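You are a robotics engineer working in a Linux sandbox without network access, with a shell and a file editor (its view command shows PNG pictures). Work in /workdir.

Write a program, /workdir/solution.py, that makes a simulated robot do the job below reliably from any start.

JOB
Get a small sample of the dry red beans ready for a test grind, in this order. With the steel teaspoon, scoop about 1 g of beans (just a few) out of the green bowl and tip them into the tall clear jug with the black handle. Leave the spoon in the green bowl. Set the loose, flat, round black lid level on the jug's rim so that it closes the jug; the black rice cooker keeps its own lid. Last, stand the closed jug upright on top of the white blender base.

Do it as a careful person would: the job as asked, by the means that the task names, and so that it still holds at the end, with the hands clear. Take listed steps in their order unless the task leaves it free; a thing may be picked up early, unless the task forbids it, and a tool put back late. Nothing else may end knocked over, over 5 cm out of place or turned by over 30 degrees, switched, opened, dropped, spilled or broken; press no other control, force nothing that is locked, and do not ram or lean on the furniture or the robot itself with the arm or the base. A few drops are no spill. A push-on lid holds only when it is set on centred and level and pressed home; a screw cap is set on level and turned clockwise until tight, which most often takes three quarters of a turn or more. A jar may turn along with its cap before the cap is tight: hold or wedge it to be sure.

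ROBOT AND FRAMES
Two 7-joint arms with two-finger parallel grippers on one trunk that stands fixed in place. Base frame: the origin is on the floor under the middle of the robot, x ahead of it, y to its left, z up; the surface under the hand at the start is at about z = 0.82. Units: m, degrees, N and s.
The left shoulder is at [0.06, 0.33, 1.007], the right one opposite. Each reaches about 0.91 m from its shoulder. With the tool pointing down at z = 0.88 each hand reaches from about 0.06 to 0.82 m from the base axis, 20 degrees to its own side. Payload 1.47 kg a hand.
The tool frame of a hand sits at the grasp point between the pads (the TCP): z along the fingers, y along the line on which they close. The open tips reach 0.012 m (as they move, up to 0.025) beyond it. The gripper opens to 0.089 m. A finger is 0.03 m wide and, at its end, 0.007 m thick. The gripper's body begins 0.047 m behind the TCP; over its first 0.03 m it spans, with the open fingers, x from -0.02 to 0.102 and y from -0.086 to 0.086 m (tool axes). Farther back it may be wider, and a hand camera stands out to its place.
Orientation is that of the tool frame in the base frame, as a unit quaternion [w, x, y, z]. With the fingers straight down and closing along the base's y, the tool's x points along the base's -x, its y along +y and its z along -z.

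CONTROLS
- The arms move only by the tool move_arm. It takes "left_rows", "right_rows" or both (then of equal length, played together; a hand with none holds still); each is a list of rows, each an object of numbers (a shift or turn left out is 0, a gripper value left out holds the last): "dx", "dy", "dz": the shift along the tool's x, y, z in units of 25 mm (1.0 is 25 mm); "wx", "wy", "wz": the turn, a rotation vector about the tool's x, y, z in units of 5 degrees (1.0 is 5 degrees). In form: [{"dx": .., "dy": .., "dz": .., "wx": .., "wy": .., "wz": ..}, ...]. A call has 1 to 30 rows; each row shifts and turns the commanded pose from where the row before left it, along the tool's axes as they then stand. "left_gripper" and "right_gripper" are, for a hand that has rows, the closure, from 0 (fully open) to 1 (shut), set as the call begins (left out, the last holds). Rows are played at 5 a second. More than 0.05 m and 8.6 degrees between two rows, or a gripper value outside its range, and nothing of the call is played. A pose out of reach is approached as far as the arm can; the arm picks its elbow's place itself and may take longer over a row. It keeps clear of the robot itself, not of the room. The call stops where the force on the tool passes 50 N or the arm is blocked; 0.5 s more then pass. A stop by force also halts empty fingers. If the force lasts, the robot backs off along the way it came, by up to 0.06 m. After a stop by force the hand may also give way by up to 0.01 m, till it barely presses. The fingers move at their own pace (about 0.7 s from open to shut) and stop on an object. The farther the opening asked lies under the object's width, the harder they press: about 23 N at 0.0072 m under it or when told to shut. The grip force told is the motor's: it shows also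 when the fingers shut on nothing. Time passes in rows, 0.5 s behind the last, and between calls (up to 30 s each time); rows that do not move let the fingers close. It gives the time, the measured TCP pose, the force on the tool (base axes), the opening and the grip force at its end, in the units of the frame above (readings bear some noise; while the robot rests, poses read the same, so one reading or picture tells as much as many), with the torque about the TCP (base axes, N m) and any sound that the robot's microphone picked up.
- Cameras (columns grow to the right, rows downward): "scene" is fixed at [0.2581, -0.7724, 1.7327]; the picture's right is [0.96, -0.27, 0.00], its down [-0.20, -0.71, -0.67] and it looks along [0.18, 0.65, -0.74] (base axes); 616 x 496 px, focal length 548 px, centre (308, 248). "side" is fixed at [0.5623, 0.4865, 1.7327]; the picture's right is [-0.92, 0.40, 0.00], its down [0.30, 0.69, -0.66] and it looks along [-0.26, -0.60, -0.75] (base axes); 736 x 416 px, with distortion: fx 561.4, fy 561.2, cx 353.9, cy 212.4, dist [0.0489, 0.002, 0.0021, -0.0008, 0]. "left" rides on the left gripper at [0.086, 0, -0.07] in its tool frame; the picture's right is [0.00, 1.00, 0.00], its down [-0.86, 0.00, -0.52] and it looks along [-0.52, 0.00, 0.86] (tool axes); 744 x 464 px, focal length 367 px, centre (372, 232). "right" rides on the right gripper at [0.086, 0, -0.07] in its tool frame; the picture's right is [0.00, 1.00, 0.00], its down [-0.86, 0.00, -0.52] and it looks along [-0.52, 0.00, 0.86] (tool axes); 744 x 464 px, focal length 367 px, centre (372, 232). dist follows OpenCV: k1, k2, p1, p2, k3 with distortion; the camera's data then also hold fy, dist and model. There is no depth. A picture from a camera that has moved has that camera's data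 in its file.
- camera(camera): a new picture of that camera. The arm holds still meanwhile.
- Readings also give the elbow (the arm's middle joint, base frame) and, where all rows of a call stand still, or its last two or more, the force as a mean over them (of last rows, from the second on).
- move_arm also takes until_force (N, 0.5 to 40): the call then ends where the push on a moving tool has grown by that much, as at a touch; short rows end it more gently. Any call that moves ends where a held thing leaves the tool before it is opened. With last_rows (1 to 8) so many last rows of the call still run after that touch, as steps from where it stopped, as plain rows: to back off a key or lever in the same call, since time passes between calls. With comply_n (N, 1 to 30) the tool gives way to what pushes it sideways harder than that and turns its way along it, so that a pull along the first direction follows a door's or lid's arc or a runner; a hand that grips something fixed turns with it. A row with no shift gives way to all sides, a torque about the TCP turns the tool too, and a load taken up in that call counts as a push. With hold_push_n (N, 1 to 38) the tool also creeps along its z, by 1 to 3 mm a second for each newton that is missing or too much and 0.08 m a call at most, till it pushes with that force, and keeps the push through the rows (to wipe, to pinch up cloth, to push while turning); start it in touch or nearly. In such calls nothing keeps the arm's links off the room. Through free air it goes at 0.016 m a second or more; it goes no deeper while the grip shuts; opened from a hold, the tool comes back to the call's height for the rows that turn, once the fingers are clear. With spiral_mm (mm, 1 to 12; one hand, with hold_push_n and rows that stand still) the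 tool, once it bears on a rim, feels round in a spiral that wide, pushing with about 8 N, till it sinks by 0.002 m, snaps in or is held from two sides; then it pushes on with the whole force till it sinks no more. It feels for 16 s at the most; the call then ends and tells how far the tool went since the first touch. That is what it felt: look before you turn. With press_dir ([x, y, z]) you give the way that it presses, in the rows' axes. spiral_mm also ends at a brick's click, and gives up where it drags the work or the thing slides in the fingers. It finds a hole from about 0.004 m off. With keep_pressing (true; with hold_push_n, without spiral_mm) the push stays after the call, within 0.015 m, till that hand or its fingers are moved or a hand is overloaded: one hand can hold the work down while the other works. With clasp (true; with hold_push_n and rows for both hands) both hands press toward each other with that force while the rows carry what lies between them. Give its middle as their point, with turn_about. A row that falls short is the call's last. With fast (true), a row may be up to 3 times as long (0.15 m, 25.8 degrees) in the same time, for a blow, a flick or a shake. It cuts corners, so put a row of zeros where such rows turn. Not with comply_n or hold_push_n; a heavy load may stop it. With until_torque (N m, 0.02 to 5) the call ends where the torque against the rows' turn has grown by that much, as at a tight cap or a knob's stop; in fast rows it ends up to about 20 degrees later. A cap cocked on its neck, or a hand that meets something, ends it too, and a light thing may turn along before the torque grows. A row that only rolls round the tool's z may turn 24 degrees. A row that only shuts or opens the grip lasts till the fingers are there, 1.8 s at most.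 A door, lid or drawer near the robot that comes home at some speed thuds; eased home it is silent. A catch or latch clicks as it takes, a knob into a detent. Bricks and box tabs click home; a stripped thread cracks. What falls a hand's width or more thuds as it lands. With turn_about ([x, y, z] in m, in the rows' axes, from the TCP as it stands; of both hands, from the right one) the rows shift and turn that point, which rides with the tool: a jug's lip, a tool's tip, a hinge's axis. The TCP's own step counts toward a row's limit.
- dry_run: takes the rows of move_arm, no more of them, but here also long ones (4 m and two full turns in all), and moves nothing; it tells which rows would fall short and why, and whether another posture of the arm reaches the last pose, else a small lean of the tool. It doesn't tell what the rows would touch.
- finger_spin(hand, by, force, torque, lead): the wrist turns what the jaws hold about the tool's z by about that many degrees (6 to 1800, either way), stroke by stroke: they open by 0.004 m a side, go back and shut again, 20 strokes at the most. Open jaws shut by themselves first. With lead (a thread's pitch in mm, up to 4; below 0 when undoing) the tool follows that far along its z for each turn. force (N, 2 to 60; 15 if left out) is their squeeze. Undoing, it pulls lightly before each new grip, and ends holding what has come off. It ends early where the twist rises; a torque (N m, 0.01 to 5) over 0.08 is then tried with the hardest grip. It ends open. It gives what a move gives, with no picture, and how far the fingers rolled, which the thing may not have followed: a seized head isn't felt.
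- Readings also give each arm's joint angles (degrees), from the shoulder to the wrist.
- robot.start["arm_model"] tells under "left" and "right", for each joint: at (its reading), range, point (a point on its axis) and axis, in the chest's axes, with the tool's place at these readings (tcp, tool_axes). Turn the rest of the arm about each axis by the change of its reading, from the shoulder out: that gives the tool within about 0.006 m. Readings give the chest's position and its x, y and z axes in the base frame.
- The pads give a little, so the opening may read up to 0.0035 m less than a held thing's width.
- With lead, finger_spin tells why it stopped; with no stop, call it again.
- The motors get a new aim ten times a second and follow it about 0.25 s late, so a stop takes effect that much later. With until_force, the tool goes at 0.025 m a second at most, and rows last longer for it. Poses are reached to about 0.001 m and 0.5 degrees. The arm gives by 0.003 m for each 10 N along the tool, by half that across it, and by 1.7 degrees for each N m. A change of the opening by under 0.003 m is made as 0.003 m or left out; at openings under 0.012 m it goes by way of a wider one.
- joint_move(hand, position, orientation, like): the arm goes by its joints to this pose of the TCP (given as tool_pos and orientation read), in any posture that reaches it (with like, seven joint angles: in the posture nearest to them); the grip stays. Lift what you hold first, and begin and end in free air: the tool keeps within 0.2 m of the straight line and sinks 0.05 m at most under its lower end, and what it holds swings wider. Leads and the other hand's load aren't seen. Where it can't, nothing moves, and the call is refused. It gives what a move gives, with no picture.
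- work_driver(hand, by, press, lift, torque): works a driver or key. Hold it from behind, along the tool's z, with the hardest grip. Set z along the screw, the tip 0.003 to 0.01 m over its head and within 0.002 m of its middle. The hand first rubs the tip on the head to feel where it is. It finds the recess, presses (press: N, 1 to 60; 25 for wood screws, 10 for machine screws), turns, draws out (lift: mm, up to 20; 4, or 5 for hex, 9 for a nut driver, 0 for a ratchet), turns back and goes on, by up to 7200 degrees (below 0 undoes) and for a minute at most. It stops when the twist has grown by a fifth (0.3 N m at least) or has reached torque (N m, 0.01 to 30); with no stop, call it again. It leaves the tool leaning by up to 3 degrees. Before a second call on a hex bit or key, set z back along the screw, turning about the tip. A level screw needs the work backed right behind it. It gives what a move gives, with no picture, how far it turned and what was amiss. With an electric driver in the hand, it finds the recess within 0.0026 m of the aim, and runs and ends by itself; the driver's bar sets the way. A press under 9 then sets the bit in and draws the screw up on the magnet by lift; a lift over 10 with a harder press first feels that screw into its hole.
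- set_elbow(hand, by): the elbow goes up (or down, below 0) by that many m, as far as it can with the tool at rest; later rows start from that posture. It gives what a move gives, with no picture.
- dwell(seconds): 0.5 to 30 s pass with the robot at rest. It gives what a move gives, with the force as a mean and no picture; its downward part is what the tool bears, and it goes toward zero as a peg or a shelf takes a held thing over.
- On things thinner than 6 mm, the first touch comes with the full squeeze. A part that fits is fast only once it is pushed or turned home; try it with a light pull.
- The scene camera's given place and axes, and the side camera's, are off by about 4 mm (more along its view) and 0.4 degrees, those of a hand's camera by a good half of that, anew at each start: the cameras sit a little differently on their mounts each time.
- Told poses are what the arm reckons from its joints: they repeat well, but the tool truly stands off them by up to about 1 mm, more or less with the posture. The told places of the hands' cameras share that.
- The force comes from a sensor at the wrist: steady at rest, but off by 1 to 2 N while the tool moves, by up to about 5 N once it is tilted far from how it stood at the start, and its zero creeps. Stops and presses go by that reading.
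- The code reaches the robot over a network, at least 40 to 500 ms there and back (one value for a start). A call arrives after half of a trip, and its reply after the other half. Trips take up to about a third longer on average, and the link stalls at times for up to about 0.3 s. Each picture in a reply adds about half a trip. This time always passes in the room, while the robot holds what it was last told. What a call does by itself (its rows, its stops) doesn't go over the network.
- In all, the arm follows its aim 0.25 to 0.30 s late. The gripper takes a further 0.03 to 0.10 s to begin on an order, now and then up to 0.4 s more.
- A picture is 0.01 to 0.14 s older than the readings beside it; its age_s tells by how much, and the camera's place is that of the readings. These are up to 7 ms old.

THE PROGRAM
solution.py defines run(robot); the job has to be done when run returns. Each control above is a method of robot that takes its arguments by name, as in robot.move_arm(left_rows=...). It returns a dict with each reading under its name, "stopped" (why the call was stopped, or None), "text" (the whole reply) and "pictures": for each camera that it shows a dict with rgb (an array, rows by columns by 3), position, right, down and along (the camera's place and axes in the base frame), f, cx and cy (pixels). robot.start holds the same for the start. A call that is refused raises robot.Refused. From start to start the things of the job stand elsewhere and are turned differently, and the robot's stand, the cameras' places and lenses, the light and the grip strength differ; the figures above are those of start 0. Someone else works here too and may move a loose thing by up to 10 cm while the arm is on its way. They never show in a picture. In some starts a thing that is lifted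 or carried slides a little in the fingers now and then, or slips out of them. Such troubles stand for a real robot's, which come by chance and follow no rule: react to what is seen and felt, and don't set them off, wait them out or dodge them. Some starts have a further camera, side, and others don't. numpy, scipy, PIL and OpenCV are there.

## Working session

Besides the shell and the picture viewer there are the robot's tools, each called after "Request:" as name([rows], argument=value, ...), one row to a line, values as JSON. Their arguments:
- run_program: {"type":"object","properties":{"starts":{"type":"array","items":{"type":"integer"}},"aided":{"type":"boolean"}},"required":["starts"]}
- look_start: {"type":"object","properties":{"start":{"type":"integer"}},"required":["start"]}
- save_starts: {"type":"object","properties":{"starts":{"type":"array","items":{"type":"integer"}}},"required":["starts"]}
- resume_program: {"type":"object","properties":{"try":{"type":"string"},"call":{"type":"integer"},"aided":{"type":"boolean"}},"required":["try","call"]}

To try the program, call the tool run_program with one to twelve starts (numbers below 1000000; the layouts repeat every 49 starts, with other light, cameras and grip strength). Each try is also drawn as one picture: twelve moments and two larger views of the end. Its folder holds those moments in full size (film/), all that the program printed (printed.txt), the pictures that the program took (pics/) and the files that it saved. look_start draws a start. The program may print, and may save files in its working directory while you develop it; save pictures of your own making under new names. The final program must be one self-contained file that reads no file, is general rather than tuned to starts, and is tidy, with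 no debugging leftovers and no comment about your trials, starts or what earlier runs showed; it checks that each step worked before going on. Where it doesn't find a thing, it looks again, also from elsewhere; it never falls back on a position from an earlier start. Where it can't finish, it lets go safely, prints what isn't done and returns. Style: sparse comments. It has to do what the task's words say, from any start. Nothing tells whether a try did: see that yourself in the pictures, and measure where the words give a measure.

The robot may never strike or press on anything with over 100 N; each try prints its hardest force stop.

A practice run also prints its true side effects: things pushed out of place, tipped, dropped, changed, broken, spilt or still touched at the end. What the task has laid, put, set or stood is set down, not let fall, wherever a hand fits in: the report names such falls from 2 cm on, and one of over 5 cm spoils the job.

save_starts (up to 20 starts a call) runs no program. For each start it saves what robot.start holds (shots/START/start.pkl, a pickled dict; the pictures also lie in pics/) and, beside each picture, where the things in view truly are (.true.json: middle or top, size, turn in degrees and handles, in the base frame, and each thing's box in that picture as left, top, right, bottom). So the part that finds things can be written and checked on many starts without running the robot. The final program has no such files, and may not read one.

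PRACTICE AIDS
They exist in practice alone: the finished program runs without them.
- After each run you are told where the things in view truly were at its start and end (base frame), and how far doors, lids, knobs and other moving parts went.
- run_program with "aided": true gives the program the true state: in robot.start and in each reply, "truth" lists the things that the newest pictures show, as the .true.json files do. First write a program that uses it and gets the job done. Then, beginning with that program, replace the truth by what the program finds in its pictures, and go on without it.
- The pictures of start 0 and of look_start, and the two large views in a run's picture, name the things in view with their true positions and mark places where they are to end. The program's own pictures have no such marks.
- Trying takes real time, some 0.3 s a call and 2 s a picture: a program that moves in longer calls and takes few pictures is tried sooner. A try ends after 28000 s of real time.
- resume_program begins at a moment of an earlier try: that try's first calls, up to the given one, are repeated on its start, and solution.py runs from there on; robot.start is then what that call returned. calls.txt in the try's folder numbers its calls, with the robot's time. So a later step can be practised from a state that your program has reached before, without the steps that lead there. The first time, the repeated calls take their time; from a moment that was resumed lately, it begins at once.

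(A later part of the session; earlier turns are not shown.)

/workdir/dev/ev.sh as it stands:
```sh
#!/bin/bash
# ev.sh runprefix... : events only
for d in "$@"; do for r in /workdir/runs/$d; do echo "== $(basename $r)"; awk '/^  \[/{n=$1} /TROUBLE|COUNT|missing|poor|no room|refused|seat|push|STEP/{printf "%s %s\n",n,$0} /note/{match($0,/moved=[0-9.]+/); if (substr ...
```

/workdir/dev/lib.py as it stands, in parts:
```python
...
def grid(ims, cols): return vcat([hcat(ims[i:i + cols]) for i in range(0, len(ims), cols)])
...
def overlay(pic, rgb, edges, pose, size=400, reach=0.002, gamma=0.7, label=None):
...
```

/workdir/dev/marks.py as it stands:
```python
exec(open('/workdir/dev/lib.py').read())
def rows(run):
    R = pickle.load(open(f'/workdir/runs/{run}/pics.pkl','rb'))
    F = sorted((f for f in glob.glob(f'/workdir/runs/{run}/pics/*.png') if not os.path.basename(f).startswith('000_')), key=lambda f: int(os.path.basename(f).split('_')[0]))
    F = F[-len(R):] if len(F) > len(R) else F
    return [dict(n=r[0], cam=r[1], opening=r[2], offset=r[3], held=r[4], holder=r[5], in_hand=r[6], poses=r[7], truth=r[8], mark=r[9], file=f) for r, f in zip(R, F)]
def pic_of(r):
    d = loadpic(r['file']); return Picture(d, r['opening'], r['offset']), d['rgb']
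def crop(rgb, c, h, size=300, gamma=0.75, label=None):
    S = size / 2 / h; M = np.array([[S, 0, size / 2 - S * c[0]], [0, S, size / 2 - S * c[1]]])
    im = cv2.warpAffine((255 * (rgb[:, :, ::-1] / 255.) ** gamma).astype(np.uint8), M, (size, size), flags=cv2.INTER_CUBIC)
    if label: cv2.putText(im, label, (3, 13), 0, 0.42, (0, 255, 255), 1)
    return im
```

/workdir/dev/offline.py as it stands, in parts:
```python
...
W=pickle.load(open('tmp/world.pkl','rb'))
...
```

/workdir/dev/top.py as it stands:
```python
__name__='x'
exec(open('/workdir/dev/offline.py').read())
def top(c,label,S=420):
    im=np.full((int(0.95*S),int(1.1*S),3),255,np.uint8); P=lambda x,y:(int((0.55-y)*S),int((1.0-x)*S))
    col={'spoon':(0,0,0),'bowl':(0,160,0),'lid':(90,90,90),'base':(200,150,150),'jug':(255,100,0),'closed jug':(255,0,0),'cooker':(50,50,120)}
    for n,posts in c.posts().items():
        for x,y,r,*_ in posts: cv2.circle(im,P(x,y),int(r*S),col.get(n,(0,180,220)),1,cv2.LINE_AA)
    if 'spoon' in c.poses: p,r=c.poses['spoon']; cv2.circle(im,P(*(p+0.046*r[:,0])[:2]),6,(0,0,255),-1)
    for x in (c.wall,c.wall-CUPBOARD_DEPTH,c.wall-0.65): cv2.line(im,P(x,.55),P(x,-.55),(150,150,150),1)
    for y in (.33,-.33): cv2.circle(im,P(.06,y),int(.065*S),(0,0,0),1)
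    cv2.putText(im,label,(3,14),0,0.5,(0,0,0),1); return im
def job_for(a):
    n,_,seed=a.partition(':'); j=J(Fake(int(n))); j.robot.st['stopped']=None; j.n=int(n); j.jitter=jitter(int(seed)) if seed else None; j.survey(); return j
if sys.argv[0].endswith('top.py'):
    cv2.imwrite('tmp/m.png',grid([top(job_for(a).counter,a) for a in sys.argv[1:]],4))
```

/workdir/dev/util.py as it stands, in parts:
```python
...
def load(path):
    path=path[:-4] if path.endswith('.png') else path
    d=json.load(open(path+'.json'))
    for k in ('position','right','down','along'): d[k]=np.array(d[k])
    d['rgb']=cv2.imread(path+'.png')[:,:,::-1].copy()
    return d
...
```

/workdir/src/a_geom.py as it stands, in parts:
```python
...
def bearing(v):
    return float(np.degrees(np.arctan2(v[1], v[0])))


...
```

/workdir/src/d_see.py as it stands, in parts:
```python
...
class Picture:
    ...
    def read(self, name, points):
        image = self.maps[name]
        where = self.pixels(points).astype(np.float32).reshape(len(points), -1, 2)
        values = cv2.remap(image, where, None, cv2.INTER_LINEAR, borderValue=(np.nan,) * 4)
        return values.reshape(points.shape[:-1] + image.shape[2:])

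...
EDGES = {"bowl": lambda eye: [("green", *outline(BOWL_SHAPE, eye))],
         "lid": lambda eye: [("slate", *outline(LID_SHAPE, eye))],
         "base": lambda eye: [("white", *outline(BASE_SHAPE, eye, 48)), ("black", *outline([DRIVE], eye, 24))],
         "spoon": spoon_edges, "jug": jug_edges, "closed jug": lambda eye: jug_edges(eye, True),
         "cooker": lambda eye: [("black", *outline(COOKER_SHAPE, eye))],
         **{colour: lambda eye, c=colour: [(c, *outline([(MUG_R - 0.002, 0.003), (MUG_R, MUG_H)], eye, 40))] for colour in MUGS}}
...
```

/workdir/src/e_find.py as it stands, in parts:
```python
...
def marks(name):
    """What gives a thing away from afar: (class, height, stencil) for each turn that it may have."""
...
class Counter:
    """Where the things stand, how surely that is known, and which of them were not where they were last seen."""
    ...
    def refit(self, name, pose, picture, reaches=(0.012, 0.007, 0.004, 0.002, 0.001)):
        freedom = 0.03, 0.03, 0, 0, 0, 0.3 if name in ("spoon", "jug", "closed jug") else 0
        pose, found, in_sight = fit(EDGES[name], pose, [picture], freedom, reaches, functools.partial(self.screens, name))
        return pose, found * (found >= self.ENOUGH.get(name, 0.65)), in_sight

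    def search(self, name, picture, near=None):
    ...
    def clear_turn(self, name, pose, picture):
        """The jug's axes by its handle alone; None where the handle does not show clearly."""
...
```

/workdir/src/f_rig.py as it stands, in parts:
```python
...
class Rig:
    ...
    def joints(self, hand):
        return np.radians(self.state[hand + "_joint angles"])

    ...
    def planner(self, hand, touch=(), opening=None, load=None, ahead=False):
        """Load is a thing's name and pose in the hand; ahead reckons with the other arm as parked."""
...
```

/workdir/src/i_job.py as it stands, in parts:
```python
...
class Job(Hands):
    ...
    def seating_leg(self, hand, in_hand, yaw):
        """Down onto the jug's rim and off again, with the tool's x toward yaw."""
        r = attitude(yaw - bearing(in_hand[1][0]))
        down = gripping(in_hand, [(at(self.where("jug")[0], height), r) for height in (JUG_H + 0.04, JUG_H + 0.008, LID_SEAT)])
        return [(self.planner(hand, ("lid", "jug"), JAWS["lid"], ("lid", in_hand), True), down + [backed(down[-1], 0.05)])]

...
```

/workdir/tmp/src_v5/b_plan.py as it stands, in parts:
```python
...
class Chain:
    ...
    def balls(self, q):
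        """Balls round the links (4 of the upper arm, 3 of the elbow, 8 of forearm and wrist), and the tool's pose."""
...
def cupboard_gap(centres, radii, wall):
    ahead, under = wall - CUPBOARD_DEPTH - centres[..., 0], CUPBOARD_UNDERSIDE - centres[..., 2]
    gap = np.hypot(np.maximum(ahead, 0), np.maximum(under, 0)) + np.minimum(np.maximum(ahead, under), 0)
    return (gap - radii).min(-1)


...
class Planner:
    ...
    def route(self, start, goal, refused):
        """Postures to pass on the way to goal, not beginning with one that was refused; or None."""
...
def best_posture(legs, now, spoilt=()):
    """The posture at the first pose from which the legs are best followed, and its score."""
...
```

Request:
run_program(starts=[17,18,19,20,21,22,23,24,25,26,27,29], aided=true)

```text
start 17: the program ran to its end; ended at 298 s after 189 calls; force stops 0; side effects: none; picture: runs/028_start17/film.png
truly, at the start (base frame, m): teaspoon middle [0.378, 0.183, 0.827], turned -109.0 degrees; plastic bowl middle [0.501, 0.04, 0.85], turned 180.0 degrees; blender jug middle [0.556, 0.18, 0.923], turned -180.0 degrees; blender lid middle [0.559, -0.192, 0.839], turned 81.0 degrees; blender middle [0.783, -0.021, 0.895], turned -129.0 degrees; plastic mug middle [0.458, 0.396, 0.868], turned 20.0 degrees
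truly, at the end (base frame, m): teaspoon middle [0.469, 0.04, 0.864], turned 0.0 degrees; plastic bowl middle [0.501, 0.04, 0.85], turned 180.0 degrees; blender jug middle [0.758, -0.019, 1.073], turned 177.0 degrees; blender lid middle [0.781, -0.021, 1.182], turned 77.0 degrees; blender middle [0.783, -0.021, 0.895], turned -129.0 degrees; plastic mug middle [0.458, 0.396, 0.868], turned 20.0 degrees; plastic mug middle [0.458, 0.656, 0.868], turned 20.0 degrees
truly, parts that move: rice cooker heat dial turns from 210 (shut) to 0 (open) degrees: 210 at the start, 210 to 210 on the way, 210 at the end; blender speed dial turns from 0 (shut) to 120 (open) degrees: 0 at the start, 0 to 0 on the way, 0 at the end; blender drive turns from 0 (shut) to 180 (open) degrees: -0 at the start, -0 to -0 on the way, 0 at the end; left food cupboard door turns from 0 (shut) to 108 (open) degrees: 0 at the start, 0 to 0 on the way, 0 at the end
Done, with 4 beans in the jug.

start 18: the program ran to its end; ended at 434 s after 250 calls; force stops 0; side effects: none; picture: runs/028_start18/film.png
truly, at the start (base frame, m): teaspoon middle [0.279, 0.221, 0.827], turned -125.0 degrees; plastic bowl middle [0.44, 0.058, 0.85], turned 180.0 degrees; blender jug middle [0.495, 0.198, 0.923], turned 180.0 degrees; blender lid middle [0.489, -0.279, 0.839], turned 76.0 degrees; blender middle [0.809, -0.115, 0.895], turned -83.0 degrees; blender speed dial middle [0.717, -0.127, 0.905], turned to 0.0 degrees (shut 0.0, open 120.0)
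truly, at the end (base frame, m): teaspoon middle [0.409, 0.058, 0.864], turned 0.0 degrees; plastic bowl middle [0.44, 0.058, 0.85], turned 180.0 degrees; blender jug middle [0.784, -0.115, 1.073], turned 179.0 degrees; blender lid middle [0.808, -0.115, 1.182], turned 76.0 degrees; blender middle [0.809, -0.115, 0.895], turned -83.0 degrees; plastic mug middle [0.398, 0.414, 0.868], turned 20.0 degrees; plastic mug middle [0.398, 0.674, 0.868], turned 20.0 degrees; plastic mug middle [0.498, 0.544, 0.868], turned 20.0 degrees
truly, parts that move: blender speed dial turns from 0 (shut) to 120 (open) degrees: 0 at the start, 0 to 0 on the way, 0 at the end; rice cooker heat dial turns from 210 (shut) to 0 (open) degrees: 210 at the start, 210 to 210 on the way, 210 at the end; blender drive turns from 0 (shut) to 180 (open) degrees: -0 at the start, -0 to -0 on the way, -0 at the end; right food cupboard door turns from 0 (shut) to 108 (open) degrees: 0 at the start, 0 to 0 on the way, 0 at the end
Done, with 4 beans in the jug.

start 19: the program ran to its end; ended at 535 s after 302 calls; force stops 0; side effects: none; picture: runs/028_start19/film.png
truly, at the start (base frame, m): teaspoon middle [0.362, 0.302, 0.827], turned -176.0 degrees; plastic bowl middle [0.409, 0.04, 0.85], turned 180.0 degrees; blender jug middle [0.464, 0.18, 0.923], turned -180.0 degrees; blender lid middle [0.413, -0.146, 0.839], turned -93.0 degrees; blender middle [0.72, -0.165, 0.895], turned -149.0 degrees
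truly, at the end (base frame, m): teaspoon middle [0.383, 0.055, 0.864], turned -30.0 degrees; plastic bowl middle [0.409, 0.04, 0.85], turned -180.0 degrees; blender jug middle [0.697, -0.163, 1.073], turned 177.0 degrees; blender lid middle [0.724, -0.165, 1.182], turned -97.0 degrees; blender middle [0.72, -0.165, 0.895], turned -149.0 degrees; plastic mug middle [0.366, 0.396, 0.868], turned 20.0 degrees; plastic mug middle [0.466, 0.526, 0.868], turned 20.0 degrees; plastic mug middle [0.366, 0.656, 0.868], turned 20.0 degrees
truly, parts that move: rice cooker heat dial turns from 210 (shut) to 0 (open) degrees: 210 at the start, 210 to 210 on the way, 210 at the end; blender speed dial turns from 0 (shut) to 120 (open) degrees: 0 at the start, 0 to 0 on the way, 0 at the end; blender drive turns from 0 (shut) to 180 (open) degrees: -0 at the start, -0 to -0 on the way, 0 at the end; right food cupboard door turns from 0 (shut) to 108 (open) degrees: 0 at the start, 0 to 0 on the way, 0 at the end
Done, with 4 beans in the jug.

start 20: the program ran to its end; ended at 627 s after 364 calls; force stops 0; side effects: none; picture: runs/028_start20/film.png
truly, at the start (base frame, m): teaspoon middle [0.392, 0.29, 0.827], turned 95.0 degrees; plastic bowl middle [0.54, 0.108, 0.85], turned 180.0 degrees; blender jug middle [0.595, 0.248, 0.923], turned 180.0 degrees; blender lid middle [0.478, -0.269, 0.839], turned 149.0 degrees; blender middle [0.774, -0.072, 0.895], turned -60.0 degrees
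truly, at the end (base frame, m): teaspoon middle [0.51, 0.108, 0.864], turned -1.0 degrees; plastic bowl middle [0.542, 0.108, 0.85], turned -180.0 degrees; blender jug middle [0.752, -0.071, 1.073], turned -178.0 degrees; blender lid middle [0.78, -0.07, 1.182], turned 152.0 degrees; blender middle [0.774, -0.072, 0.895], turned -60.0 degrees; plastic mug middle [0.498, 0.464, 0.868], turned 20.0 degrees
truly, parts that move: rice cooker heat dial turns from 210 (shut) to 0 (open) degrees: 210 at the start, 210 to 210 on the way, 210 at the end; blender drive turns from 0 (shut) to 180 (open) degrees: -0 at the start, -0 to -0 on the way, -0 at the end; blender speed dial turns from 0 (shut) to 120 (open) degrees: 0 at the start, 0 to 0 on the way, 0 at the end; right food cupboard door turns from 0 (shut) to 108 (open) degrees: 0 at the start, 0 to 0 on the way, 0 at the end
Done, with 4 beans in the jug.

start 21: the program ran to its end; ended at 372 s after 238 calls; force stops 0; side effects: none; picture: runs/028_start21/film.png
truly, at the start (base frame, m): teaspoon middle [0.234, 0.193, 0.827], turned 134.0 degrees; plastic bowl middle [0.437, -0.01, 0.85], turned 180.0 degrees; blender jug middle [0.492, 0.13, 0.923], turned 180.0 degrees; blender lid middle [0.421, -0.369, 0.839], turned -96.0 degrees; blender middle [0.747, -0.095, 0.895], turned 134.0 degrees; plastic mug middle [0.395, 0.346, 0.868], turned 20.0 degrees
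truly, at the end (base frame, m): teaspoon middle [0.406, -0.01, 0.864], turned 0.0 degrees; plastic bowl middle [0.437, -0.01, 0.85], turned 180.0 degrees; blender jug middle [0.723, -0.094, 1.073], turned 180.0 degrees; blender lid middle [0.746, -0.095, 1.182], turned -103.0 degrees; blender middle [0.747, -0.095, 0.895], turned 134.0 degrees; plastic mug middle [0.395, 0.606, 0.868], turned 20.0 degrees; plastic mug middle [0.395, 0.346, 0.868], turned 20.0 degrees; plastic mug middle [0.495, 0.476, 0.868], turned 20.0 degrees
truly, parts that move: rice cooker heat dial turns from 210 (shut) to 0 (open) degrees: 210 at the start, 210 to 210 on the way, 210 at the end; blender drive turns from 0 (shut) to 180 (open) degrees: -0 at the start, -0 to -0 on the way, -0 at the end; blender speed dial turns from 0 (shut) to 120 (open) degrees: 0 at the start, 0 to 0 on the way, 0 at the end; right food cupboard door turns from 0 (shut) to 108 (open) degrees: 0 at the start, 0 to 0 on the way, 0 at the end; left food cupboard door turns from 0 (shut) to 108 (open) degrees: 0 at the start, 0 to 0 on the way, 0 at the end
Done, with 4 beans in the jug.

start 22: the program ran to its end; ended at 427 s after 271 calls; force stops 0; side effects: none; picture: runs/028_start22/film.png
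truly, at the start (base frame, m): teaspoon middle [0.24, 0.209, 0.827], turned -66.0 degrees; plastic bowl middle [0.39, 0.007, 0.85], turned 180.0 degrees; blender jug middle [0.445, 0.147, 0.923], turned 180.0 degrees; blender lid middle [0.401, -0.261, 0.839], turned -3.0 degrees; blender middle [0.625, -0.097, 0.895], turned 82.0 degrees; blender drive middle [0.625, -0.097, 0.966], turned to -0.0 degrees (shut 0.0, open 180.0); plastic mug middle [0.348, 0.363, 0.868], turned 20.0 degrees; rice cooker lid middle [0.663, 0.367, 1.035], turned -90.0 degrees; rice cooker heat dial middle [0.533, 0.367, 0.872], turned to 210.0 degrees (shut 210.0, open 0.0)
truly, at the end (base frame, m): teaspoon middle [0.359, 0.007, 0.864], turned 1.0 degrees; plastic bowl middle [0.39, 0.007, 0.85], turned 180.0 degrees; blender jug middle [0.601, -0.091, 1.073], turned 179.0 degrees; blender lid middle [0.627, -0.093, 1.182], turned -13.0 degrees; blender middle [0.625, -0.097, 0.895], turned 82.0 degrees; plastic mug middle [0.348, 0.363, 0.868], turned 20.0 degrees; plastic mug middle [0.348, 0.623, 0.868], turned 20.0 degrees; plastic mug middle [0.448, 0.493, 0.868], turned 20.0 degrees
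truly, parts that move: blender drive turns from 0 (shut) to 180 (open) degrees: -0 at the start, -0 to -0 on the way, -0 at the end; rice cooker heat dial turns from 210 (shut) to 0 (open) degrees: 210 at the start, 210 to 210 on the way, 210 at the end; left food cupboard door turns from 0 (shut) to 108 (open) degrees: 0 at the start, 0 to 0 on the way, 0 at the end; blender speed dial turns from 0 (shut) to 120 (open) degrees: 0 at the start, 0 to 0 on the way, 0 at the end; right food cupboard door turns from 0 (shut) to 108 (open) degrees: 0 at the start, 0 to 0 on the way, 0 at the end
Done, with 4 beans in the jug.

start 23: the program ran to its end; ended at 868 s after 528 calls; force stops 0; side effects: none; picture: runs/028_start23/film.png
truly, at the start (base frame, m): teaspoon middle [0.275, 0.158, 0.827], turned 91.0 degrees; plastic bowl middle [0.256, -0.061, 0.85], turned -3.0 degrees; blender jug middle [0.482, 0.044, 0.923], turned 105.0 degrees; blender lid middle [0.43, -0.248, 0.839], turned -14.0 degrees; blender middle [0.675, -0.22, 0.895], turned 46.0 degrees; blender drive middle [0.675, -0.22, 0.966], turned to -0.0 degrees (shut 0.0, open 180.0)
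truly, at the end (base frame, m): teaspoon middle [0.255, -0.092, 0.864], turned 90.0 degrees; plastic bowl middle [0.256, -0.062, 0.85], turned -3.0 degrees; blender jug middle [0.671, -0.195, 1.073], turned 106.0 degrees; blender lid middle [0.677, -0.218, 1.182], turned -15.0 degrees; blender middle [0.675, -0.22, 0.895], turned 46.0 degrees; plastic mug middle [0.388, 0.556, 0.868], turned 20.0 degrees; plastic mug middle [0.388, 0.296, 0.868], turned 20.0 degrees; plastic mug middle [0.488, 0.426, 0.868], turned 20.0 degrees
truly, parts that move: blender drive turns from 0 (shut) to 180 (open) degrees: -0 at the start, -0 to -0 on the way, -0 at the end; rice cooker heat dial turns from 210 (shut) to 0 (open) degrees: 210 at the start, 210 to 210 on the way, 210 at the end; left food cupboard door turns from 0 (shut) to 108 (open) degrees: 0 at the start, 0 to 0 on the way, 0 at the end; blender speed dial turns from 0 (shut) to 120 (open) degrees: 0 at the start, 0 to 0 on the way, 0 at the end; right food cupboard door turns from 0 (shut) to 108 (open) degrees: 0 at the start, 0 to 0 on the way, 0 at the end
Done, with 4 beans in the jug.

start 24: the program ran to its end; ended at 517 s after 312 calls; force stops 0; side effects: none; picture: runs/028_start24/film.png
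truly, at the start (base frame, m): teaspoon middle [0.282, 0.161, 0.827], turned 74.0 degrees; plastic bowl middle [0.44, -0.05, 0.85], turned 180.0 degrees; blender jug middle [0.495, 0.09, 0.923], turned 180.0 degrees; blender lid middle [0.515, -0.239, 0.839], turned 164.0 degrees; blender middle [0.769, -0.121, 0.895], turned -36.0 degrees
truly, at the end (base frame, m): teaspoon middle [0.409, -0.05, 0.864], turned 0.0 degrees; plastic bowl middle [0.44, -0.05, 0.85], turned 180.0 degrees; blender jug middle [0.744, -0.118, 1.073], turned 177.0 degrees; blender lid middle [0.767, -0.12, 1.182], turned 162.0 degrees; blender middle [0.769, -0.121, 0.895], turned -36.0 degrees; plastic mug middle [0.398, 0.566, 0.868], turned 20.0 degrees; plastic mug middle [0.398, 0.306, 0.868], turned 20.0 degrees; plastic mug middle [0.498, 0.436, 0.868], turned 20.0 degrees
truly, parts that move: rice cooker heat dial turns from 210 (shut) to 0 (open) degrees: 210 at the start, 210 to 210 on the way, 210 at the end; blender speed dial turns from 0 (shut) to 120 (open) degrees: 0 at the start, 0 to 0 on the way, 0 at the end; blender drive turns from 0 (shut) to 180 (open) degrees: -0 at the start, -0 to -0 on the way, 0 at the end; right food cupboard door turns from 0 (shut) to 108 (open) degrees: 0 at the start, 0 to 0 on the way, 0 at the end; left food cupboard door turns from 0 (shut) to 108 (open) degrees: 0 at the start, 0 to 0 on the way, 0 at the end
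Done, with 4 beans in the jug.

start 25: the program ran to its end; ended at 654 s after 411 calls; force stops 0; side effects: none; picture: runs/028_start25/film.png
truly, at the start (base frame, m): teaspoon middle [0.3, -0.005, 0.827], turned 0.0 degrees; plastic bowl middle [0.428, -0.162, 0.85], turned 179.0 degrees; blender jug middle [0.445, -0.005, 0.923], turned 180.0 degrees; blender lid middle [0.388, -0.367, 0.839], turned 48.0 degrees; blender middle [0.644, -0.257, 0.895], turned -10.0 degrees; blender drive middle [0.644, -0.257, 0.966], turned to -0.0 degrees (shut 0.0, open 180.0); plastic mug middle [0.348, 0.211, 0.868], turned 20.0 degrees
truly, at the end (base frame, m): teaspoon middle [0.405, -0.174, 0.864], turned 29.0 degrees; plastic bowl middle [0.431, -0.16, 0.85], turned 179.0 degrees; blender jug middle [0.62, -0.257, 1.073], turned 179.0 degrees; blender lid middle [0.648, -0.258, 1.182], turned 47.0 degrees; blender middle [0.644, -0.257, 0.895], turned -10.0 degrees; plastic mug middle [0.348, 0.471, 0.868], turned 20.0 degrees; plastic mug middle [0.448, 0.341, 0.868], turned 20.0 degrees
truly, parts that move: blender drive turns from 0 (shut) to 180 (open) degrees: -0 at the start, -0 to -0 on the way, 0 at the end; rice cooker heat dial turns from 210 (shut) to 0 (open) degrees: 210 at the start, 210 to 210 on the way, 210 at the end; blender speed dial turns from 0 (shut) to 120 (open) degrees: 0 at the start, 0 to 0 on the way, 0 at the end; left food cupboard door turns from 0 (shut) to 108 (open) degrees: 0 at the start, 0 to 0 on the way, 0 at the end; tap spout turns from 0 (shut) to 60 (open) degrees: 0 at the start, 0 to 0 on the way, 0 at the end
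Done, with 4 beans in the jug.

start 26: the program ran to its end; ended at 725 s after 381 calls; force stops 0; side effects: none; picture: runs/028_start26/film.png
truly, at the start (base frame, m): teaspoon middle [0.406, 0.145, 0.827], turned 2.0 degrees; plastic bowl middle [0.452, -0.156, 0.85], turned 163.0 degrees; blender jug middle [0.445, 0.029, 0.923], turned 180.0 degrees; blender lid middle [0.5, -0.397, 0.839], turned 45.0 degrees; blender middle [0.666, -0.149, 0.895], turned 18.0 degrees; plastic mug middle [0.348, 0.245, 0.868], turned 20.0 degrees; rice cooker lid middle [0.663, 0.249, 1.035], turned -90.0 degrees; rice cooker heat dial middle [0.533, 0.249, 0.872], turned to 210.0 degrees (shut 210.0, open 0.0); blender drive middle [0.666, -0.149, 0.966], turned to -0.0 degrees (shut 0.0, open 180.0); rice cooker middle [0.663, 0.249, 0.915], turned -90.0 degrees; plastic mug middle [0.448, 0.375, 0.868], turned 20.0 degrees
truly, at the end (base frame, m): teaspoon middle [0.438, -0.182, 0.864], turned 60.0 degrees; plastic bowl middle [0.453, -0.156, 0.85], turned 163.0 degrees; blender jug middle [0.445, 0.029, 0.923], turned 180.0 degrees; blender lid middle [0.462, 0.017, 1.041], turned 137.0 degrees; blender middle [0.666, -0.149, 0.895], turned 18.0 degrees; plastic mug middle [0.348, 0.505, 0.868], turned 20.0 degrees; plastic mug middle [0.448, 0.375, 0.868], turned 20.0 degrees; plastic mug middle [0.348, 0.245, 0.868], turned 20.0 degrees
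truly, parts that move: rice cooker heat dial turns from 210 (shut) to 0 (open) degrees: 210 at the start, 210 to 210 on the way, 210 at the end; blender drive turns from 0 (shut) to 180 (open) degrees: -0 at the start, -0 to -0 on the way, -0 at the end; blender speed dial turns from 0 (shut) to 120 (open) degrees: 0 at the start, 0 to 0 on the way, 0 at the end; kettle switch turns from 0 (shut) to 14 (open) degrees: 0 at the start, 0 to 0 on the way, 0 at the end; left food cupboard door turns from 0 (shut) to 108 (open) degrees: 0 at the start, 0 to 0 on the way, 0 at the end
While stopping: cannot find the lid
Stopped: cannot find the lid. Not done: closing the jug, standing the jug on the base, moving the hands clear.

start 27: the program ran to its end; ended at 433 s after 264 calls; force stops 0; side effects: none; picture: runs/028_start27/film.png
truly, at the start (base frame, m): teaspoon middle [0.282, 0.214, 0.827], turned -74.0 degrees; plastic bowl middle [0.332, -0.044, 0.85], turned 60.0 degrees; blender jug middle [0.462, 0.198, 0.923], turned 112.0 degrees; blender lid middle [0.33, -0.32, 0.839], turned 70.0 degrees; blender middle [0.657, -0.115, 0.895], turned -126.0 degrees; blender drive middle [0.657, -0.115, 0.966], turned to -0.0 degrees (shut 0.0, open 180.0); blender speed dial middle [0.582, -0.061, 0.905], turned to 0.0 degrees (shut 0.0, open 120.0)
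truly, at the end (base frame, m): teaspoon middle [0.333, -0.076, 0.865], turned 90.0 degrees; plastic bowl middle [0.332, -0.044, 0.85], turned 60.0 degrees; blender jug middle [0.649, -0.096, 1.073], turned 112.0 degrees; blender lid middle [0.659, -0.121, 1.182], turned 69.0 degrees; blender middle [0.657, -0.115, 0.895], turned -126.0 degrees; plastic mug middle [0.384, 0.396, 0.868], turned 20.0 degrees; plastic mug middle [0.384, 0.656, 0.868], turned 20.0 degrees; plastic mug middle [0.484, 0.526, 0.868], turned 20.0 degrees; duster middle [0.55, -0.701, 1.459], its own corners [[0.534, -0.578, 1.355], [0.533, -0.812, 1.371], [0.571, -0.815, 1.355], [0.569, -0.583, 1.372]], 13% lying open
truly, parts that move: blender drive turns from 0 (shut) to 180 (open) degrees: -0 at the start, -0 to -0 on the way, 0 at the end; blender speed dial turns from 0 (shut) to 120 (open) degrees: 0 at the start, 0 to 0 on the way, 0 at the end; left food cupboard door turns from 0 (shut) to 108 (open) degrees: 0 at the start, 0 to 0 on the way, 0 at the end; right food cupboard door turns from 0 (shut) to 108 (open) degrees: 0 at the start, 0 to 0 on the way, 0 at the end; rice cooker heat dial turns from 210 (shut) to 0 (open) degrees: 210 at the start, 210 to 210 on the way, 210 at the end
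Done, with 4 beans in the jug.

start 29: the program ran to its end; ended at 127 s after 81 calls; force stops 0; side effects: none; picture: runs/028_start29/film.png
truly, at the start (base frame, m): teaspoon middle [0.296, 0.207, 0.827], turned -140.0 degrees; plastic bowl middle [0.508, -0.06, 0.85], turned 180.0 degrees; blender jug middle [0.554, 0.147, 0.923], turned 1.0 degrees; blender lid middle [0.416, -0.324, 0.839], turned 132.0 degrees; blender middle [0.802, 0.01, 0.895], turned 34.0 degrees; plastic mug middle [0.466, 0.296, 0.868], turned 20.0 degrees
truly, at the end (base frame, m): teaspoon middle [0.296, 0.207, 0.827], turned -140.0 degrees; plastic bowl middle [0.508, -0.06, 0.85], turned 180.0 degrees; blender jug middle [0.554, 0.147, 0.923], turned 1.0 degrees; blender lid middle [0.416, -0.324, 0.839], turned 132.0 degrees; blender middle [0.802, 0.01, 0.895], turned 34.0 degrees; plastic mug middle [0.466, 0.556, 0.868], turned 20.0 degrees; plastic mug middle [0.466, 0.296, 0.868], turned 20.0 degrees
truly, parts that move: rice cooker heat dial turns from 210 (shut) to 0 (open) degrees: 210 at the start, 210 to 210 on the way, 210 at the end
Stopped: the jug is not where it was. Not done: tipping the beans into the jug, leaving the spoon in the bowl, closing the jug, standing the jug on the base, moving the hands clear.
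```

```bash
cd /workdir && W=900 dev/ev.sh '028_*'
```

```text
== 028_start17
 S:finding0;[4] note lid [0.5623,-0.186] 0 moved=20.3 err=[3.3,6.0];[4] S:tipping0;[44] C[4,4] j0;[52] C[4,4] j0;[62] C[0,0] j4;[65] S:leaving0;[82] S:closing0;[128] seat [-1.6 -0.9 -2.3] 4.6;[132] S:standing0;[181] push -0.1;[188] S:moving0;

== 028_start18
 S:finding0;[4] S:tipping0;[44] C[4,4] j0;[52] C[4,4] j0;[62] C[0,0] j4;[65] S:leaving0;[82] S:closing0;[126] seat [-2. 0.2 -3.4] 1.9;[130] S:standing0;[137] note red [0.3892,0.6683] 30 moved=50.3;[185] push 0.1;[187] note closed jug [0.8095,-0.099] -177 moved=15.3 err=[0.6,2.7],0.4;[193] TROUBLE the jug stands off the middle of the base;[193] S:standing1;[242] push 0.2;[249] S:moving0;

== 028_start19
 S:finding0;[4] S:tipping0;[16] no room to level;[85] C[3,3] j0;[93] C[3,3] j0;[103] C[0,0] j3;[121] C[0,0] j3;[140] C[2,2] j3;[164] C[1,1] j3;[172] C[1,1] j3;[182] C[0,0] j4;[185] S:leaving0;[202] S:closing0;[238] seat [-0.3 -0.1 1.4] 0.0;[242] S:standing0;[294] push -0.1;[301] S:moving0;

== 028_start20
 S:finding0;[4] S:tipping0;[46] C[3,3] j0;[54] C[3,3] j0;[64] C[0,0] j3;[85] C[2,2] j3;[125] TROUBLE the spoon is not between the fingers;[125] S:tipping1;[127] missing spoon;[128] note spoon [0.4766,-0.0685] -1 moved=78.5 err=[0.6,-1.5],1.4;[170] C[2,2] j3;[194] C[2,2] j3;[201] refused [ 82. 5. -80. 73. 32. 109. -1.];[219] C[1,1] j3;[227] C[1,1] j3;[237] C[0,0] j4;[240] S:leaving0;[257] S:closing0;[275] refused [ 4. 17. 24. 70. 3. 59. -78.];[276] refused [ 1. -1. -0. 101. 24. 60. 128.];[294] seat [-0.7 -0.1 2.7] 0.0;[298] poor closed jug [0.561 0.214 0.82 ] 0.57 0.0149;[298] S:standing0;[306] poor closed jug [0.568 0.213 0.82 ] 0.55 0.0161;[351] push -1.7;[353] push -0.1;[360] S:moving0;

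== 028_start21
 S:finding0;[4] S:tipping0;[44] C[4,4] j0;[46] note lid [0.4189,-0.3798] 0 moved=15.5 err=[-2.1,-10.8];[47] note lid [0.4262,-0.3662] 0 moved=15.4 err=[5.2,2.8];[52] C[4,4] j0;[62] C[0,0] j4;[64] note lid [0.4162,-0.3859] 0 moved=22.1 err=[-4.8,-16.9];[65] note lid [0.4263,-0.3662] 0 moved=22.1 err=[5.3,2.8];[65] S:leaving0;[82] S:closing0;[102] refused [ 50. 32. -1. 53. -11. 86. -131.];[117] seat [ 0.2 -0.3 1.7] 0.0;[121] S:standing0;[174] push 0.1;[176] note closed jug [0.7495,-0.0801] -178 moved=13.0 err=[-1.5,2.0],-0.4;[181] TROUBLE the jug stands off the middle of the base;[181] S:standing1;[229] push -0.1;[236] S:moving0;

== 028_start22
 S:finding0;[4] S:tipping0;[47] C[1,1] j0;[55] C[1,1] j0;[65] C[0,0] j1;[83] C[1,1] j1;[91] C[1,1] j1;[101] C[0,0] j2;[119] C[2,2] j2;[127] C[2,2] j2;[137] C[0,0] j4;[140] S:leaving0;[157] S:closing0;[173] TROUBLE the right hand  (the held thing left the tool; the commanded pose is now the measured one);[173] S:closing1;[210] seat [-0.1 -0.5 0. ] 0.0;[214] S:standing0;[263] push 0.5;[270] S:moving0;

== 028_start23
 S:finding0;[4] S:tipping0;[29] refused [ 70. 1. -12. 92. 15. 108. 31.];[38] TROUBLE the left arm did not take the posture asked;[38] S:tipping1;[47] TROUBLE the left arm did not take the posture asked;[47] S:tipping2;[56] TROUBLE the left arm did not take the posture asked;[56] S:tipping3;[90] no room to level;[114] C[3,3] j0;[122] C[2,2] j0;[132] C[0,0] j2;[165] TROUBLE the spoon is not between the fingers;[165] S:tipping1;[167] note spoon [0.3543,0.1693] -47 moved=69.0 err=[-3.7,-1.7],5.4;[212] C[1,1] j2;[220] C[1,1] j2;[230] C[0,0] j3;[247] C[2,2] j3;[271] C[3,3] j3;[279] refused [-62. 39. 145. 122. -44. 102. -64.];[297] C[0,0] j3;[310] TROUBLE the spoon has slid in the fingers;[310] S:tipping1;[375] C[1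,1] j3;[383] C[1,1] j3;[393] C[0,0] j4;[396] S:leaving0;[413] S:closing0;[428] TROUBLE the right hand  (the held thing left the tool; the commanded pose is now the measured one);[428]

== 028_start24
 S:finding0;[4] S:tipping0;[44] C[5,5] j0;[68] C[0,0] j0;[81] TROUBLE the spoon has slid in the fingers;[81] S:tipping1;[117] no room to level;[141] C[3,3] j0;[149] C[3,3] j0;[159] C[0,0] j3;[177] C[1,1] j3;[185] C[1,1] j3;[195] C[0,0] j4;[198] S:leaving0;[215] S:closing0;[249] seat [-0.1 0.4 1.1] 0.0;[253] S:standing0;[304] push -0.1;[311] S:moving0;

== 028_start25
 S:finding0;[4] S:tipping0;[18] no room to level;[42] C[3,3] j0;[50] C[3,3] j0;[60] C[0,0] j3;[77] C[3,3] j3;[101] C[0,0] j3;[119] C[3,3] j3;[143] C[2,2] j3;[167] C[3,3] j3;[191] C[2,2] j3;[215] C[0,0] j3;[277] C[1,1] j3;[285] C[1,1] j3;[295] C[0,0] j4;[298] S:leaving0;[315] S:closing0;[349] seat [ 0.5 0.2 -0.1] 0.0;[353] S:standing0;[402] push 0.2;[410] S:moving0;

== 028_start26
 S:finding0;[4] S:tipping0;[16] no room to level;[23] TROUBLE no clear way to scoop and tip the beans;[23] S:tipping1;[59] no room to level;[83] C[4,4] j0;[91] C[4,4] j0;[101] C[0,0] j4;[104] S:leaving0;[121] S:closing0;[141] TROUBLE the right arm was stopped (stopped (right hand): the arm was blocked; the commanded pose is now ;[141] S:closing1;[145] TROUBLE the right hand  (the held thing left the tool; the commanded pose is now the measured one);[145] S:closing2;[148] missing lid;[152] missing lid;[157] missing lid;[159] missing lid;[161] missing lid;[164] missing lid;[167] missing lid;[170] missing lid;[173] missing lid;[173] TROUBLE cannot find the lid;[173] S:closing3;[174] missing lid;[175] missing lid;[178] missing lid;[180] missing lid;[182] missing lid;[184] missing lid;[187] missing lid;[189] missing lid;[192] missing lid;[195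] TROUBLE cannot find the lid;[195] S:closing4;[196

== 028_start27
 S:finding0;[4] S:tipping0;[47] C[3,3] j0;[55] C[3,3] j0;[65] C[0,0] j3;[82] C[0,0] j3;[100] C[0,0] j3;[118] C[1,1] j3;[126] C[1,1] j3;[136] C[0,0] j4;[139] S:leaving0;[156] S:closing0;[190] seat [-0.2 0.4 0.4] 0.0;[194] S:standing0;[196] refused [ 80. 17. -2. 105. -105. 67. 125.];[198] TROUBLE the right hand  (out of reach);[198] S:standing1;[200] TROUBLE the right hand  (out of reach);[200] S:standing2;[202] TROUBLE the right hand  (out of reach);[202] S:standing3;[204] TROUBLE the right hand  (out of reach);[204] S:standing4;[254] push 0.4;[262] S:moving0;

== 028_start29
 S:finding0;[4] S:tipping0;[8] poor jug [0.527 0.144 0.82 ] 0.68 0.0112;[8] missing jug;[8] TROUBLE the jug is not where it was;[8] S:tipping1;[16] poor jug [0.527 0.144 0.82 ] 0.68 0.0112;[16] missing jug;[16] TROUBLE the jug is not where it was;[16] S:tipping2;[22] poor jug [0.528 0.144 0.82 ] 0.71 0.011;[22] missing jug;[22] TROUBLE the jug is not where it was;[22] S:tipping3;[30] poor jug [0.527 0.145 0.82 ] 0.67 0.0114;[30] missing jug;[30] TROUBLE the jug is not where it was;[30] S:tipping4;[36] poor jug [0.527 0.144 0.82 ] 0.7 0.0111;[36] missing jug;[36] TROUBLE the jug is not where it was;[36] S:tipping5;[44] poor jug [0.527 0.144 0.82 ] 0.69 0.0112;[44] missing jug;[44] TROUBLE the jug is not where it was;[44] S:tipping6;[50] poor jug [0.527 0.144 0.82 ] 0.72 0.0109;[50] missing jug;[50] TROUBLE the jug is not where it was;[50] S:tipping7;[55] poor jug [0.528 0.143 0.82 ] 0.71 
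```

```bash
cd /workdir && cat > tmp/t38.py <<'EOF'
exec(open('/workdir/dev/marks.py').read())
R={r['n']:r for r in rows('028_start29')}; ims=[]
for n in (4,8,7):
    r=R[n]; pic,rgb=pic_of(r); c=Counter(); c.poses=dict(R[8]['poses']); c.wall=0.9
    pose,found,ins=c.refit('jug',c.poses['jug'],pic); print(n,r['cam'],pose[0],bearing(pose[1][:,0]),found,ins)
    ims.append(overlay(pic,rgb,EDGES['jug'],pose,330))
    k=c.clear_turn('jug',pose,pic); print('  turn',None if k is None else bearing(k[:,0]))
    pose,found,ins=c.search('jug',pic,c.poses['jug'][0])
    if found:
        k=c.clear_turn('jug',pose,pic); print('  search',pose[0],bearing(pose[1][:,0]),found,ins,None if k is None else bearing(k[:,0]))
        ims.append(overlay(pic,rgb,EDGES['jug'],pose,330))
cv2.imwrite('tmp/m.png',grid(ims,5))
EOF
OMP_NUM_THREADS=1 python3 tmp/t38.py; awk '/^  \[121\]/{f=1} /^  \[149\]/{f=0} f' runs/028_start26/log.txt | grep -v "camera" | sed -e 's/ T=[^]]*\]//' -e 's/stopped in row.*/STOP/' | cut -c1-210
```

```text
4 right [0.5281 0.1495 0.82  ] -7.945889272997209 0.0 1.0
  turn None
  search [0.5281 0.1498 0.82  ] 37.865460376230985 0.5988023952095808 1.0 None
8 right [0.5278 0.1446 0.82  ] -4.465224593762192 0.0 0.9820359281437125
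  turn 105.8742448131824
  search [0.5271 0.1444 0.82  ] 105.47847740258031 0.6848484848484848 0.9880239520958084 105.4928677732571
7 left [0.5299 0.147  0.82  ] 0.951370393965825 1.0 0.29559748427672955
  turn None
  search [0.5298 0.147  0.82  ] 179.499880949075 0.5714285714285714 0.6086956521739131 None
   rests 1.0 1.0
STEP closing the jug 0
   best take the lid ('right', 180, -15, 0) 0.61
  [122] 202.2 move_ l n=15  p=[0.274, 0.4673, 1.2513] z=[0.2, -0.46, -0.87] w=0.0241/0.0 F=[-0.5, 0.1, 0.1] q=[46, -60, -38, 98, -11, 113, 126]  
  [123] 204.2 move_ l n=1 {'left_gripper': 0.0} p=[0.273, 0.4683, 1.25] z=[0.2, -0.46, -0.87] w=0.0888/0.1 F=[-0.51, 0.07, 0.11] q=[46, -60, -38, 98, -11, 114, 126]  
  [124] 205.2 move_ r n=1 {'right_gripper': 0.1573033707865168} p=[0.2702, -0.4795, 1.2194] z=[0.1, 0.18, -0.98] w=0.0747/0.1 F=[0.04, 0.77, 0.27] q=[-45, -32, -2, 103, 11, 111, 76]  
  [125] 207.7 move_ r n=8  p=[0.4992, -0.4, 1.0904] z=[0.26, -0.0, -0.97] w=0.0747/0.1 F=[0.1, 1.1, 0.4] q=[-57, -24, 38, 119, 21, 67, 154]  
   note lid [0.4985, -0.3974] 0 f=1.00 s=0.62 doubt=2.6 moved=3.8 err=[-1.5, -0.4]
  [128] 212.7 move_ r n=9 {'until_force': 4} p=[0.4965, -0.3984, 1.0006] z=[0.26, 0.0, -0.97] w=0.0747/0.0 F=[0.1, 0.3, -0.2] q=[-56, -23, 42, 133, 25, 53, 152]  
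   note lid [0.4993, -0.3973] 0 f=1.00 s=0.75 doubt=2.0 moved=0.7 err=[-0.7, -0.3]
  [131] 217.3 move_ r n=8 {'until_force': 4} p=[0.4987, -0.3969, 0.9223] z=[0.26, 0.0, -0.97] w=0.0747/0.1 F=[0.1, 0.2, 0.2] q=[-57, -16, 47, 141, 24, 37, 153]  
   note lid [0.5008, -0.397] 0 f=0.91 s=0.92 doubt=1.6 moved=1.6 err=[0.8, 0.0]
  [134] 220.7 move_ r n=6 {'until_force': 4} p=[0.4997, -0.3969, 0.8702] z=[0.26, 0.0, -0.97] w=0.0747/0.1 F=[0.0, 0.9, 0.1] q=[-60, -7, 51, 144, 17, 26, 157]  
  [135] 222.9 move_ r n=1 {'right_gripper': 1.0} p=[0.4999, -0.3974, 0.8713] z=[0.26, 0.0, -0.97] w=0.05/28.1 F=[-0.63, 0.4, 1.42] q=[-60, -7, 51, 144, 17, 26, 158]  
   held lid f=0.86 s=0.83 shift=[2.2, -0.5, 1.7] turn=[-0.3, 0.4, 0.1] at=[0.5028, -0.3973, 0.8211] ypr=[-0.0, 0.5, -0.3] true=[0.5, -0.398, 0.839] 45.0 tilt=0 z=[0.82, 0.859]
  [137] 224.8 move_ r n=5  p=[0.4991, -0.3975, 0.8906] z=[0.26, 0.0, -0.97] w=0.05/27.8 F=[-0.1, 0.4, -0.6] q=[-58, -11, 49, 143, 20, 31, 156]  
  [138] 227.4 move_ r n=10  p=[0.4995, -0.3977, 1.1162] z=[0.26, 0.0, -0.97] w=0.05/27.9 F=[-0.3, 0.3, -1.2] q=[-57, -24, 38, 114, 21, 72, 155]  
   held lid f=0.92 s=0.83 shift=[-1.5, -0.2, -5.4] turn=[0.1, -0.7, 0.1] at=[0.5006, -0.3976, 1.06] ypr=[0.0, -0.2, -0.2] true=[0.5, -0.398, 1.078] 45.0 tilt=0 z=[1.058, 1.098]
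   best put the lid on the jug (180,) 0.7
  [141] 231.2 joint r n=0  p=[0.4985, -0.2346, 1.151] z=[-0.06, 0.07, -1.0] w=0.05/27.5 F=[2.1, 3.1, -2.2] q=[-37, -2, 46, 87, 6, 96, 96] like_err=155  stopped (right hand): the arm was blocked; the commanded p
TROUBLE the right arm was stopped (stopped (right hand): the arm was blocked; the commanded pose is now the measured one)
STEP closing the jug 1
  [142] 232.4 dwell r n=0 {'seconds': 0.6} p=[0.4983, -0.2345, 1.1505] z=[-0.06, 0.07, -1.0] w=0.05/28.1 F=[-0.29, 0.64, -0.93] q=[-37, -2, 46, 87, 6, 96, 96]  
   note base [0.6664, -0.149] 0 f=0.85 s=0.75 doubt=3.8 moved=2.2 err=[0.4, -0.0]
   held lid f=0.72 s=0.83 shift=[-0.1, 0.5, 0.2] turn=[0.3, -0.5, 0.1] at=[0.4953, -0.2449, 1.0943] ypr=[93.7, 10.2, 3.3] true=[0.496, -0.242, 1.112] 139.0 tilt=11 z=[1.074, 1.151]
   best put the lid on the jug (270,) 0.69
  [145] 235.2 move_ r n=6  p=[0.4683, 0.0279, 1.1233] z=[0.0, 0.25, -0.97] w=0.0/3.4 F=[-0.4, 1.0, 0.0] q=[-15, 10, 57, 87, 2, 78, 131]  STOP
TROUBLE the right hand did not get where it should (STOP
STEP closing the jug 2
  [146] 236.4 dwell r n=0 {'seconds': 0.6} p=[0.4685, 0.0278, 1.1234] z=[0.0, 0.25, -0.97] w=0.0/22.6 F=[-0.11, 0.84, 0.16] q=[-15, 10, 57, 87, 2, 77, 131]  
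  [147] 237.9 move_ r n=1 {'right_gripper': 0.1573033707865168} p=[0.4685, 0.0278, 1.1234] z=[0.0, 0.25, -0.97] w=0.0747/0.2 F=[-0.1, 0.83, 0.09] q=[-15, 10, 57, 87, 2, 77, 131]  
   missing lid
```

View /workdir/tmp/m.png

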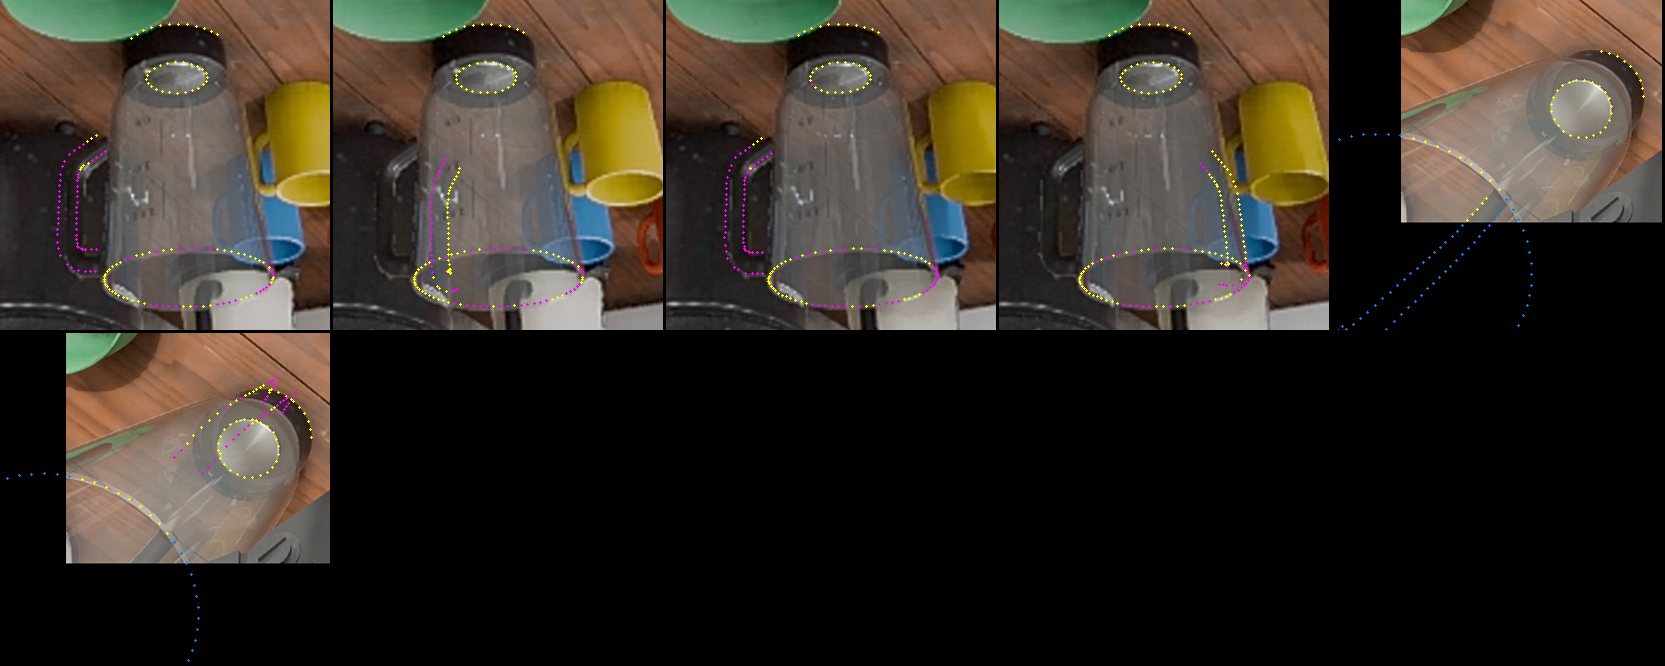

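```bash
cd /workdir && cat > tmp/t39.py <<'EOF'
exec(open('/workdir/dev/top.py').read())
j=job_for('26'); print(j.counter.wall, W[26][0])
P=pickle.load(open('runs/028_start26/pics.pkl','rb')); last=[p for p in P if p[0]<=140][-1]
j.counter.poses=dict(last[7]); j.holder,j.held,j.in_hand='right','lid',last[6]
j.state=j.robot.set('right',np.radians([-57,-24,38,114,21,72,155]))
ch=j.chains['right']
q=np.radians([[-37,-2,46,87,6,96,96]]); c,r,tcp,rot=ch.balls(q); print(np.c_[c[0],r][6:].round(3)); print('gap',cupboard_gap(c,r,j.counter.wall))
legs=j.seating_leg('right',j.in_hand,180); goal,s=best_posture(legs,j.joints('right')); print(np.degrees(goal).round(),s)
way=j.planner('right').route(j.joints('right'),goal,[]); print([np.degrees(w).round() for w in way])
Q=np.linspace(j.joints('right'),way[0],12); c,r,tcp,rot=ch.balls(Q)
for a,g,t in zip(Q,cupboard_gap(c,r,j.counter.wall),tcp): print(np.degrees(a).round(),g.round(3),t.round(3))
EOF
OMP_NUM_THREADS=1 python3 tmp/t39.py; ls runs/028_start26/film | head -30; python3 - <<'EOF'
import json,glob
for f in sorted(glob.glob('/workdir/shots/26/pics/*.true.json')):
    for t in json.load(open(f))['things']:
        if 'cupboard' in t['name']: print(t)
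EOF
```

```text
0.8425000000000006 0.8425000000000006
[[ 0.098 -0.315  1.378  0.06 ]
 [ 0.182 -0.301  1.385  0.055]
 [ 0.266 -0.288  1.391  0.06 ]
 [ 0.35  -0.274  1.398  0.07 ]
 [ 0.435 -0.261  1.404  0.05 ]
 [ 0.426 -0.206  1.409  0.042]
 [ 0.444 -0.315  1.4    0.042]
 [ 0.51  -0.249  1.411  0.045]
 [ 0.508 -0.245  1.366  0.043]]
gap [-0.0294]
[  51.    3.   -5.   92.  -11.   73. -132.] 1.0
[array([  51.,    3.,   -5.,   92.,  -11.,   73., -132.])]
[-57. -24.  38. 114.  21.  72. 155.] 0.058 [ 0.501 -0.389  1.118]
[-47. -22.  34. 112.  18.  72. 129.] 0.047 [ 0.509 -0.354  1.128]
[-37. -19.  30. 110.  15.  72. 103.] 0.039 [ 0.515 -0.32   1.135]
[-28. -17.  26. 108.  12.  72.  77.] 0.031 [ 0.519 -0.286  1.14 ]
[-18. -14.  22. 106.   9.  73.  51.] 0.025 [ 0.522 -0.251  1.142]
[ -8. -12.  18. 104.   7.  73.  24.] 0.022 [ 0.523 -0.215  1.142]
[  2.  -9.  15. 102.   4.  73.  -2.] 0.021 [ 0.522 -0.178  1.14 ]
[ 11.  -7.  11. 100.   1.  73. -28.] 0.024 [ 0.518 -0.139  1.136]
[ 21.  -4.   7.  98.  -2.  73. -54.] 0.032 [ 0.511 -0.099  1.132]
[ 31.  -2.   3.  96.  -5.  73. -80.] 0.046 [ 0.501 -0.057  1.126]
[  41.    1.   -1.   94.   -8.   73. -106.] 0.065 [ 0.486 -0.015  1.121]
[  51.    3.   -5.   92.  -11.   73. -132.] 0.092 [0.466 0.027 1.116]
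00_0s.png
01_29s.png
02_62s.png
03_104s.png
04_137s.png
05_176s.png
06_221s.png
07_276s.png
08_345s.png
09_486s.png
10_600s.png
11_725s.png
```

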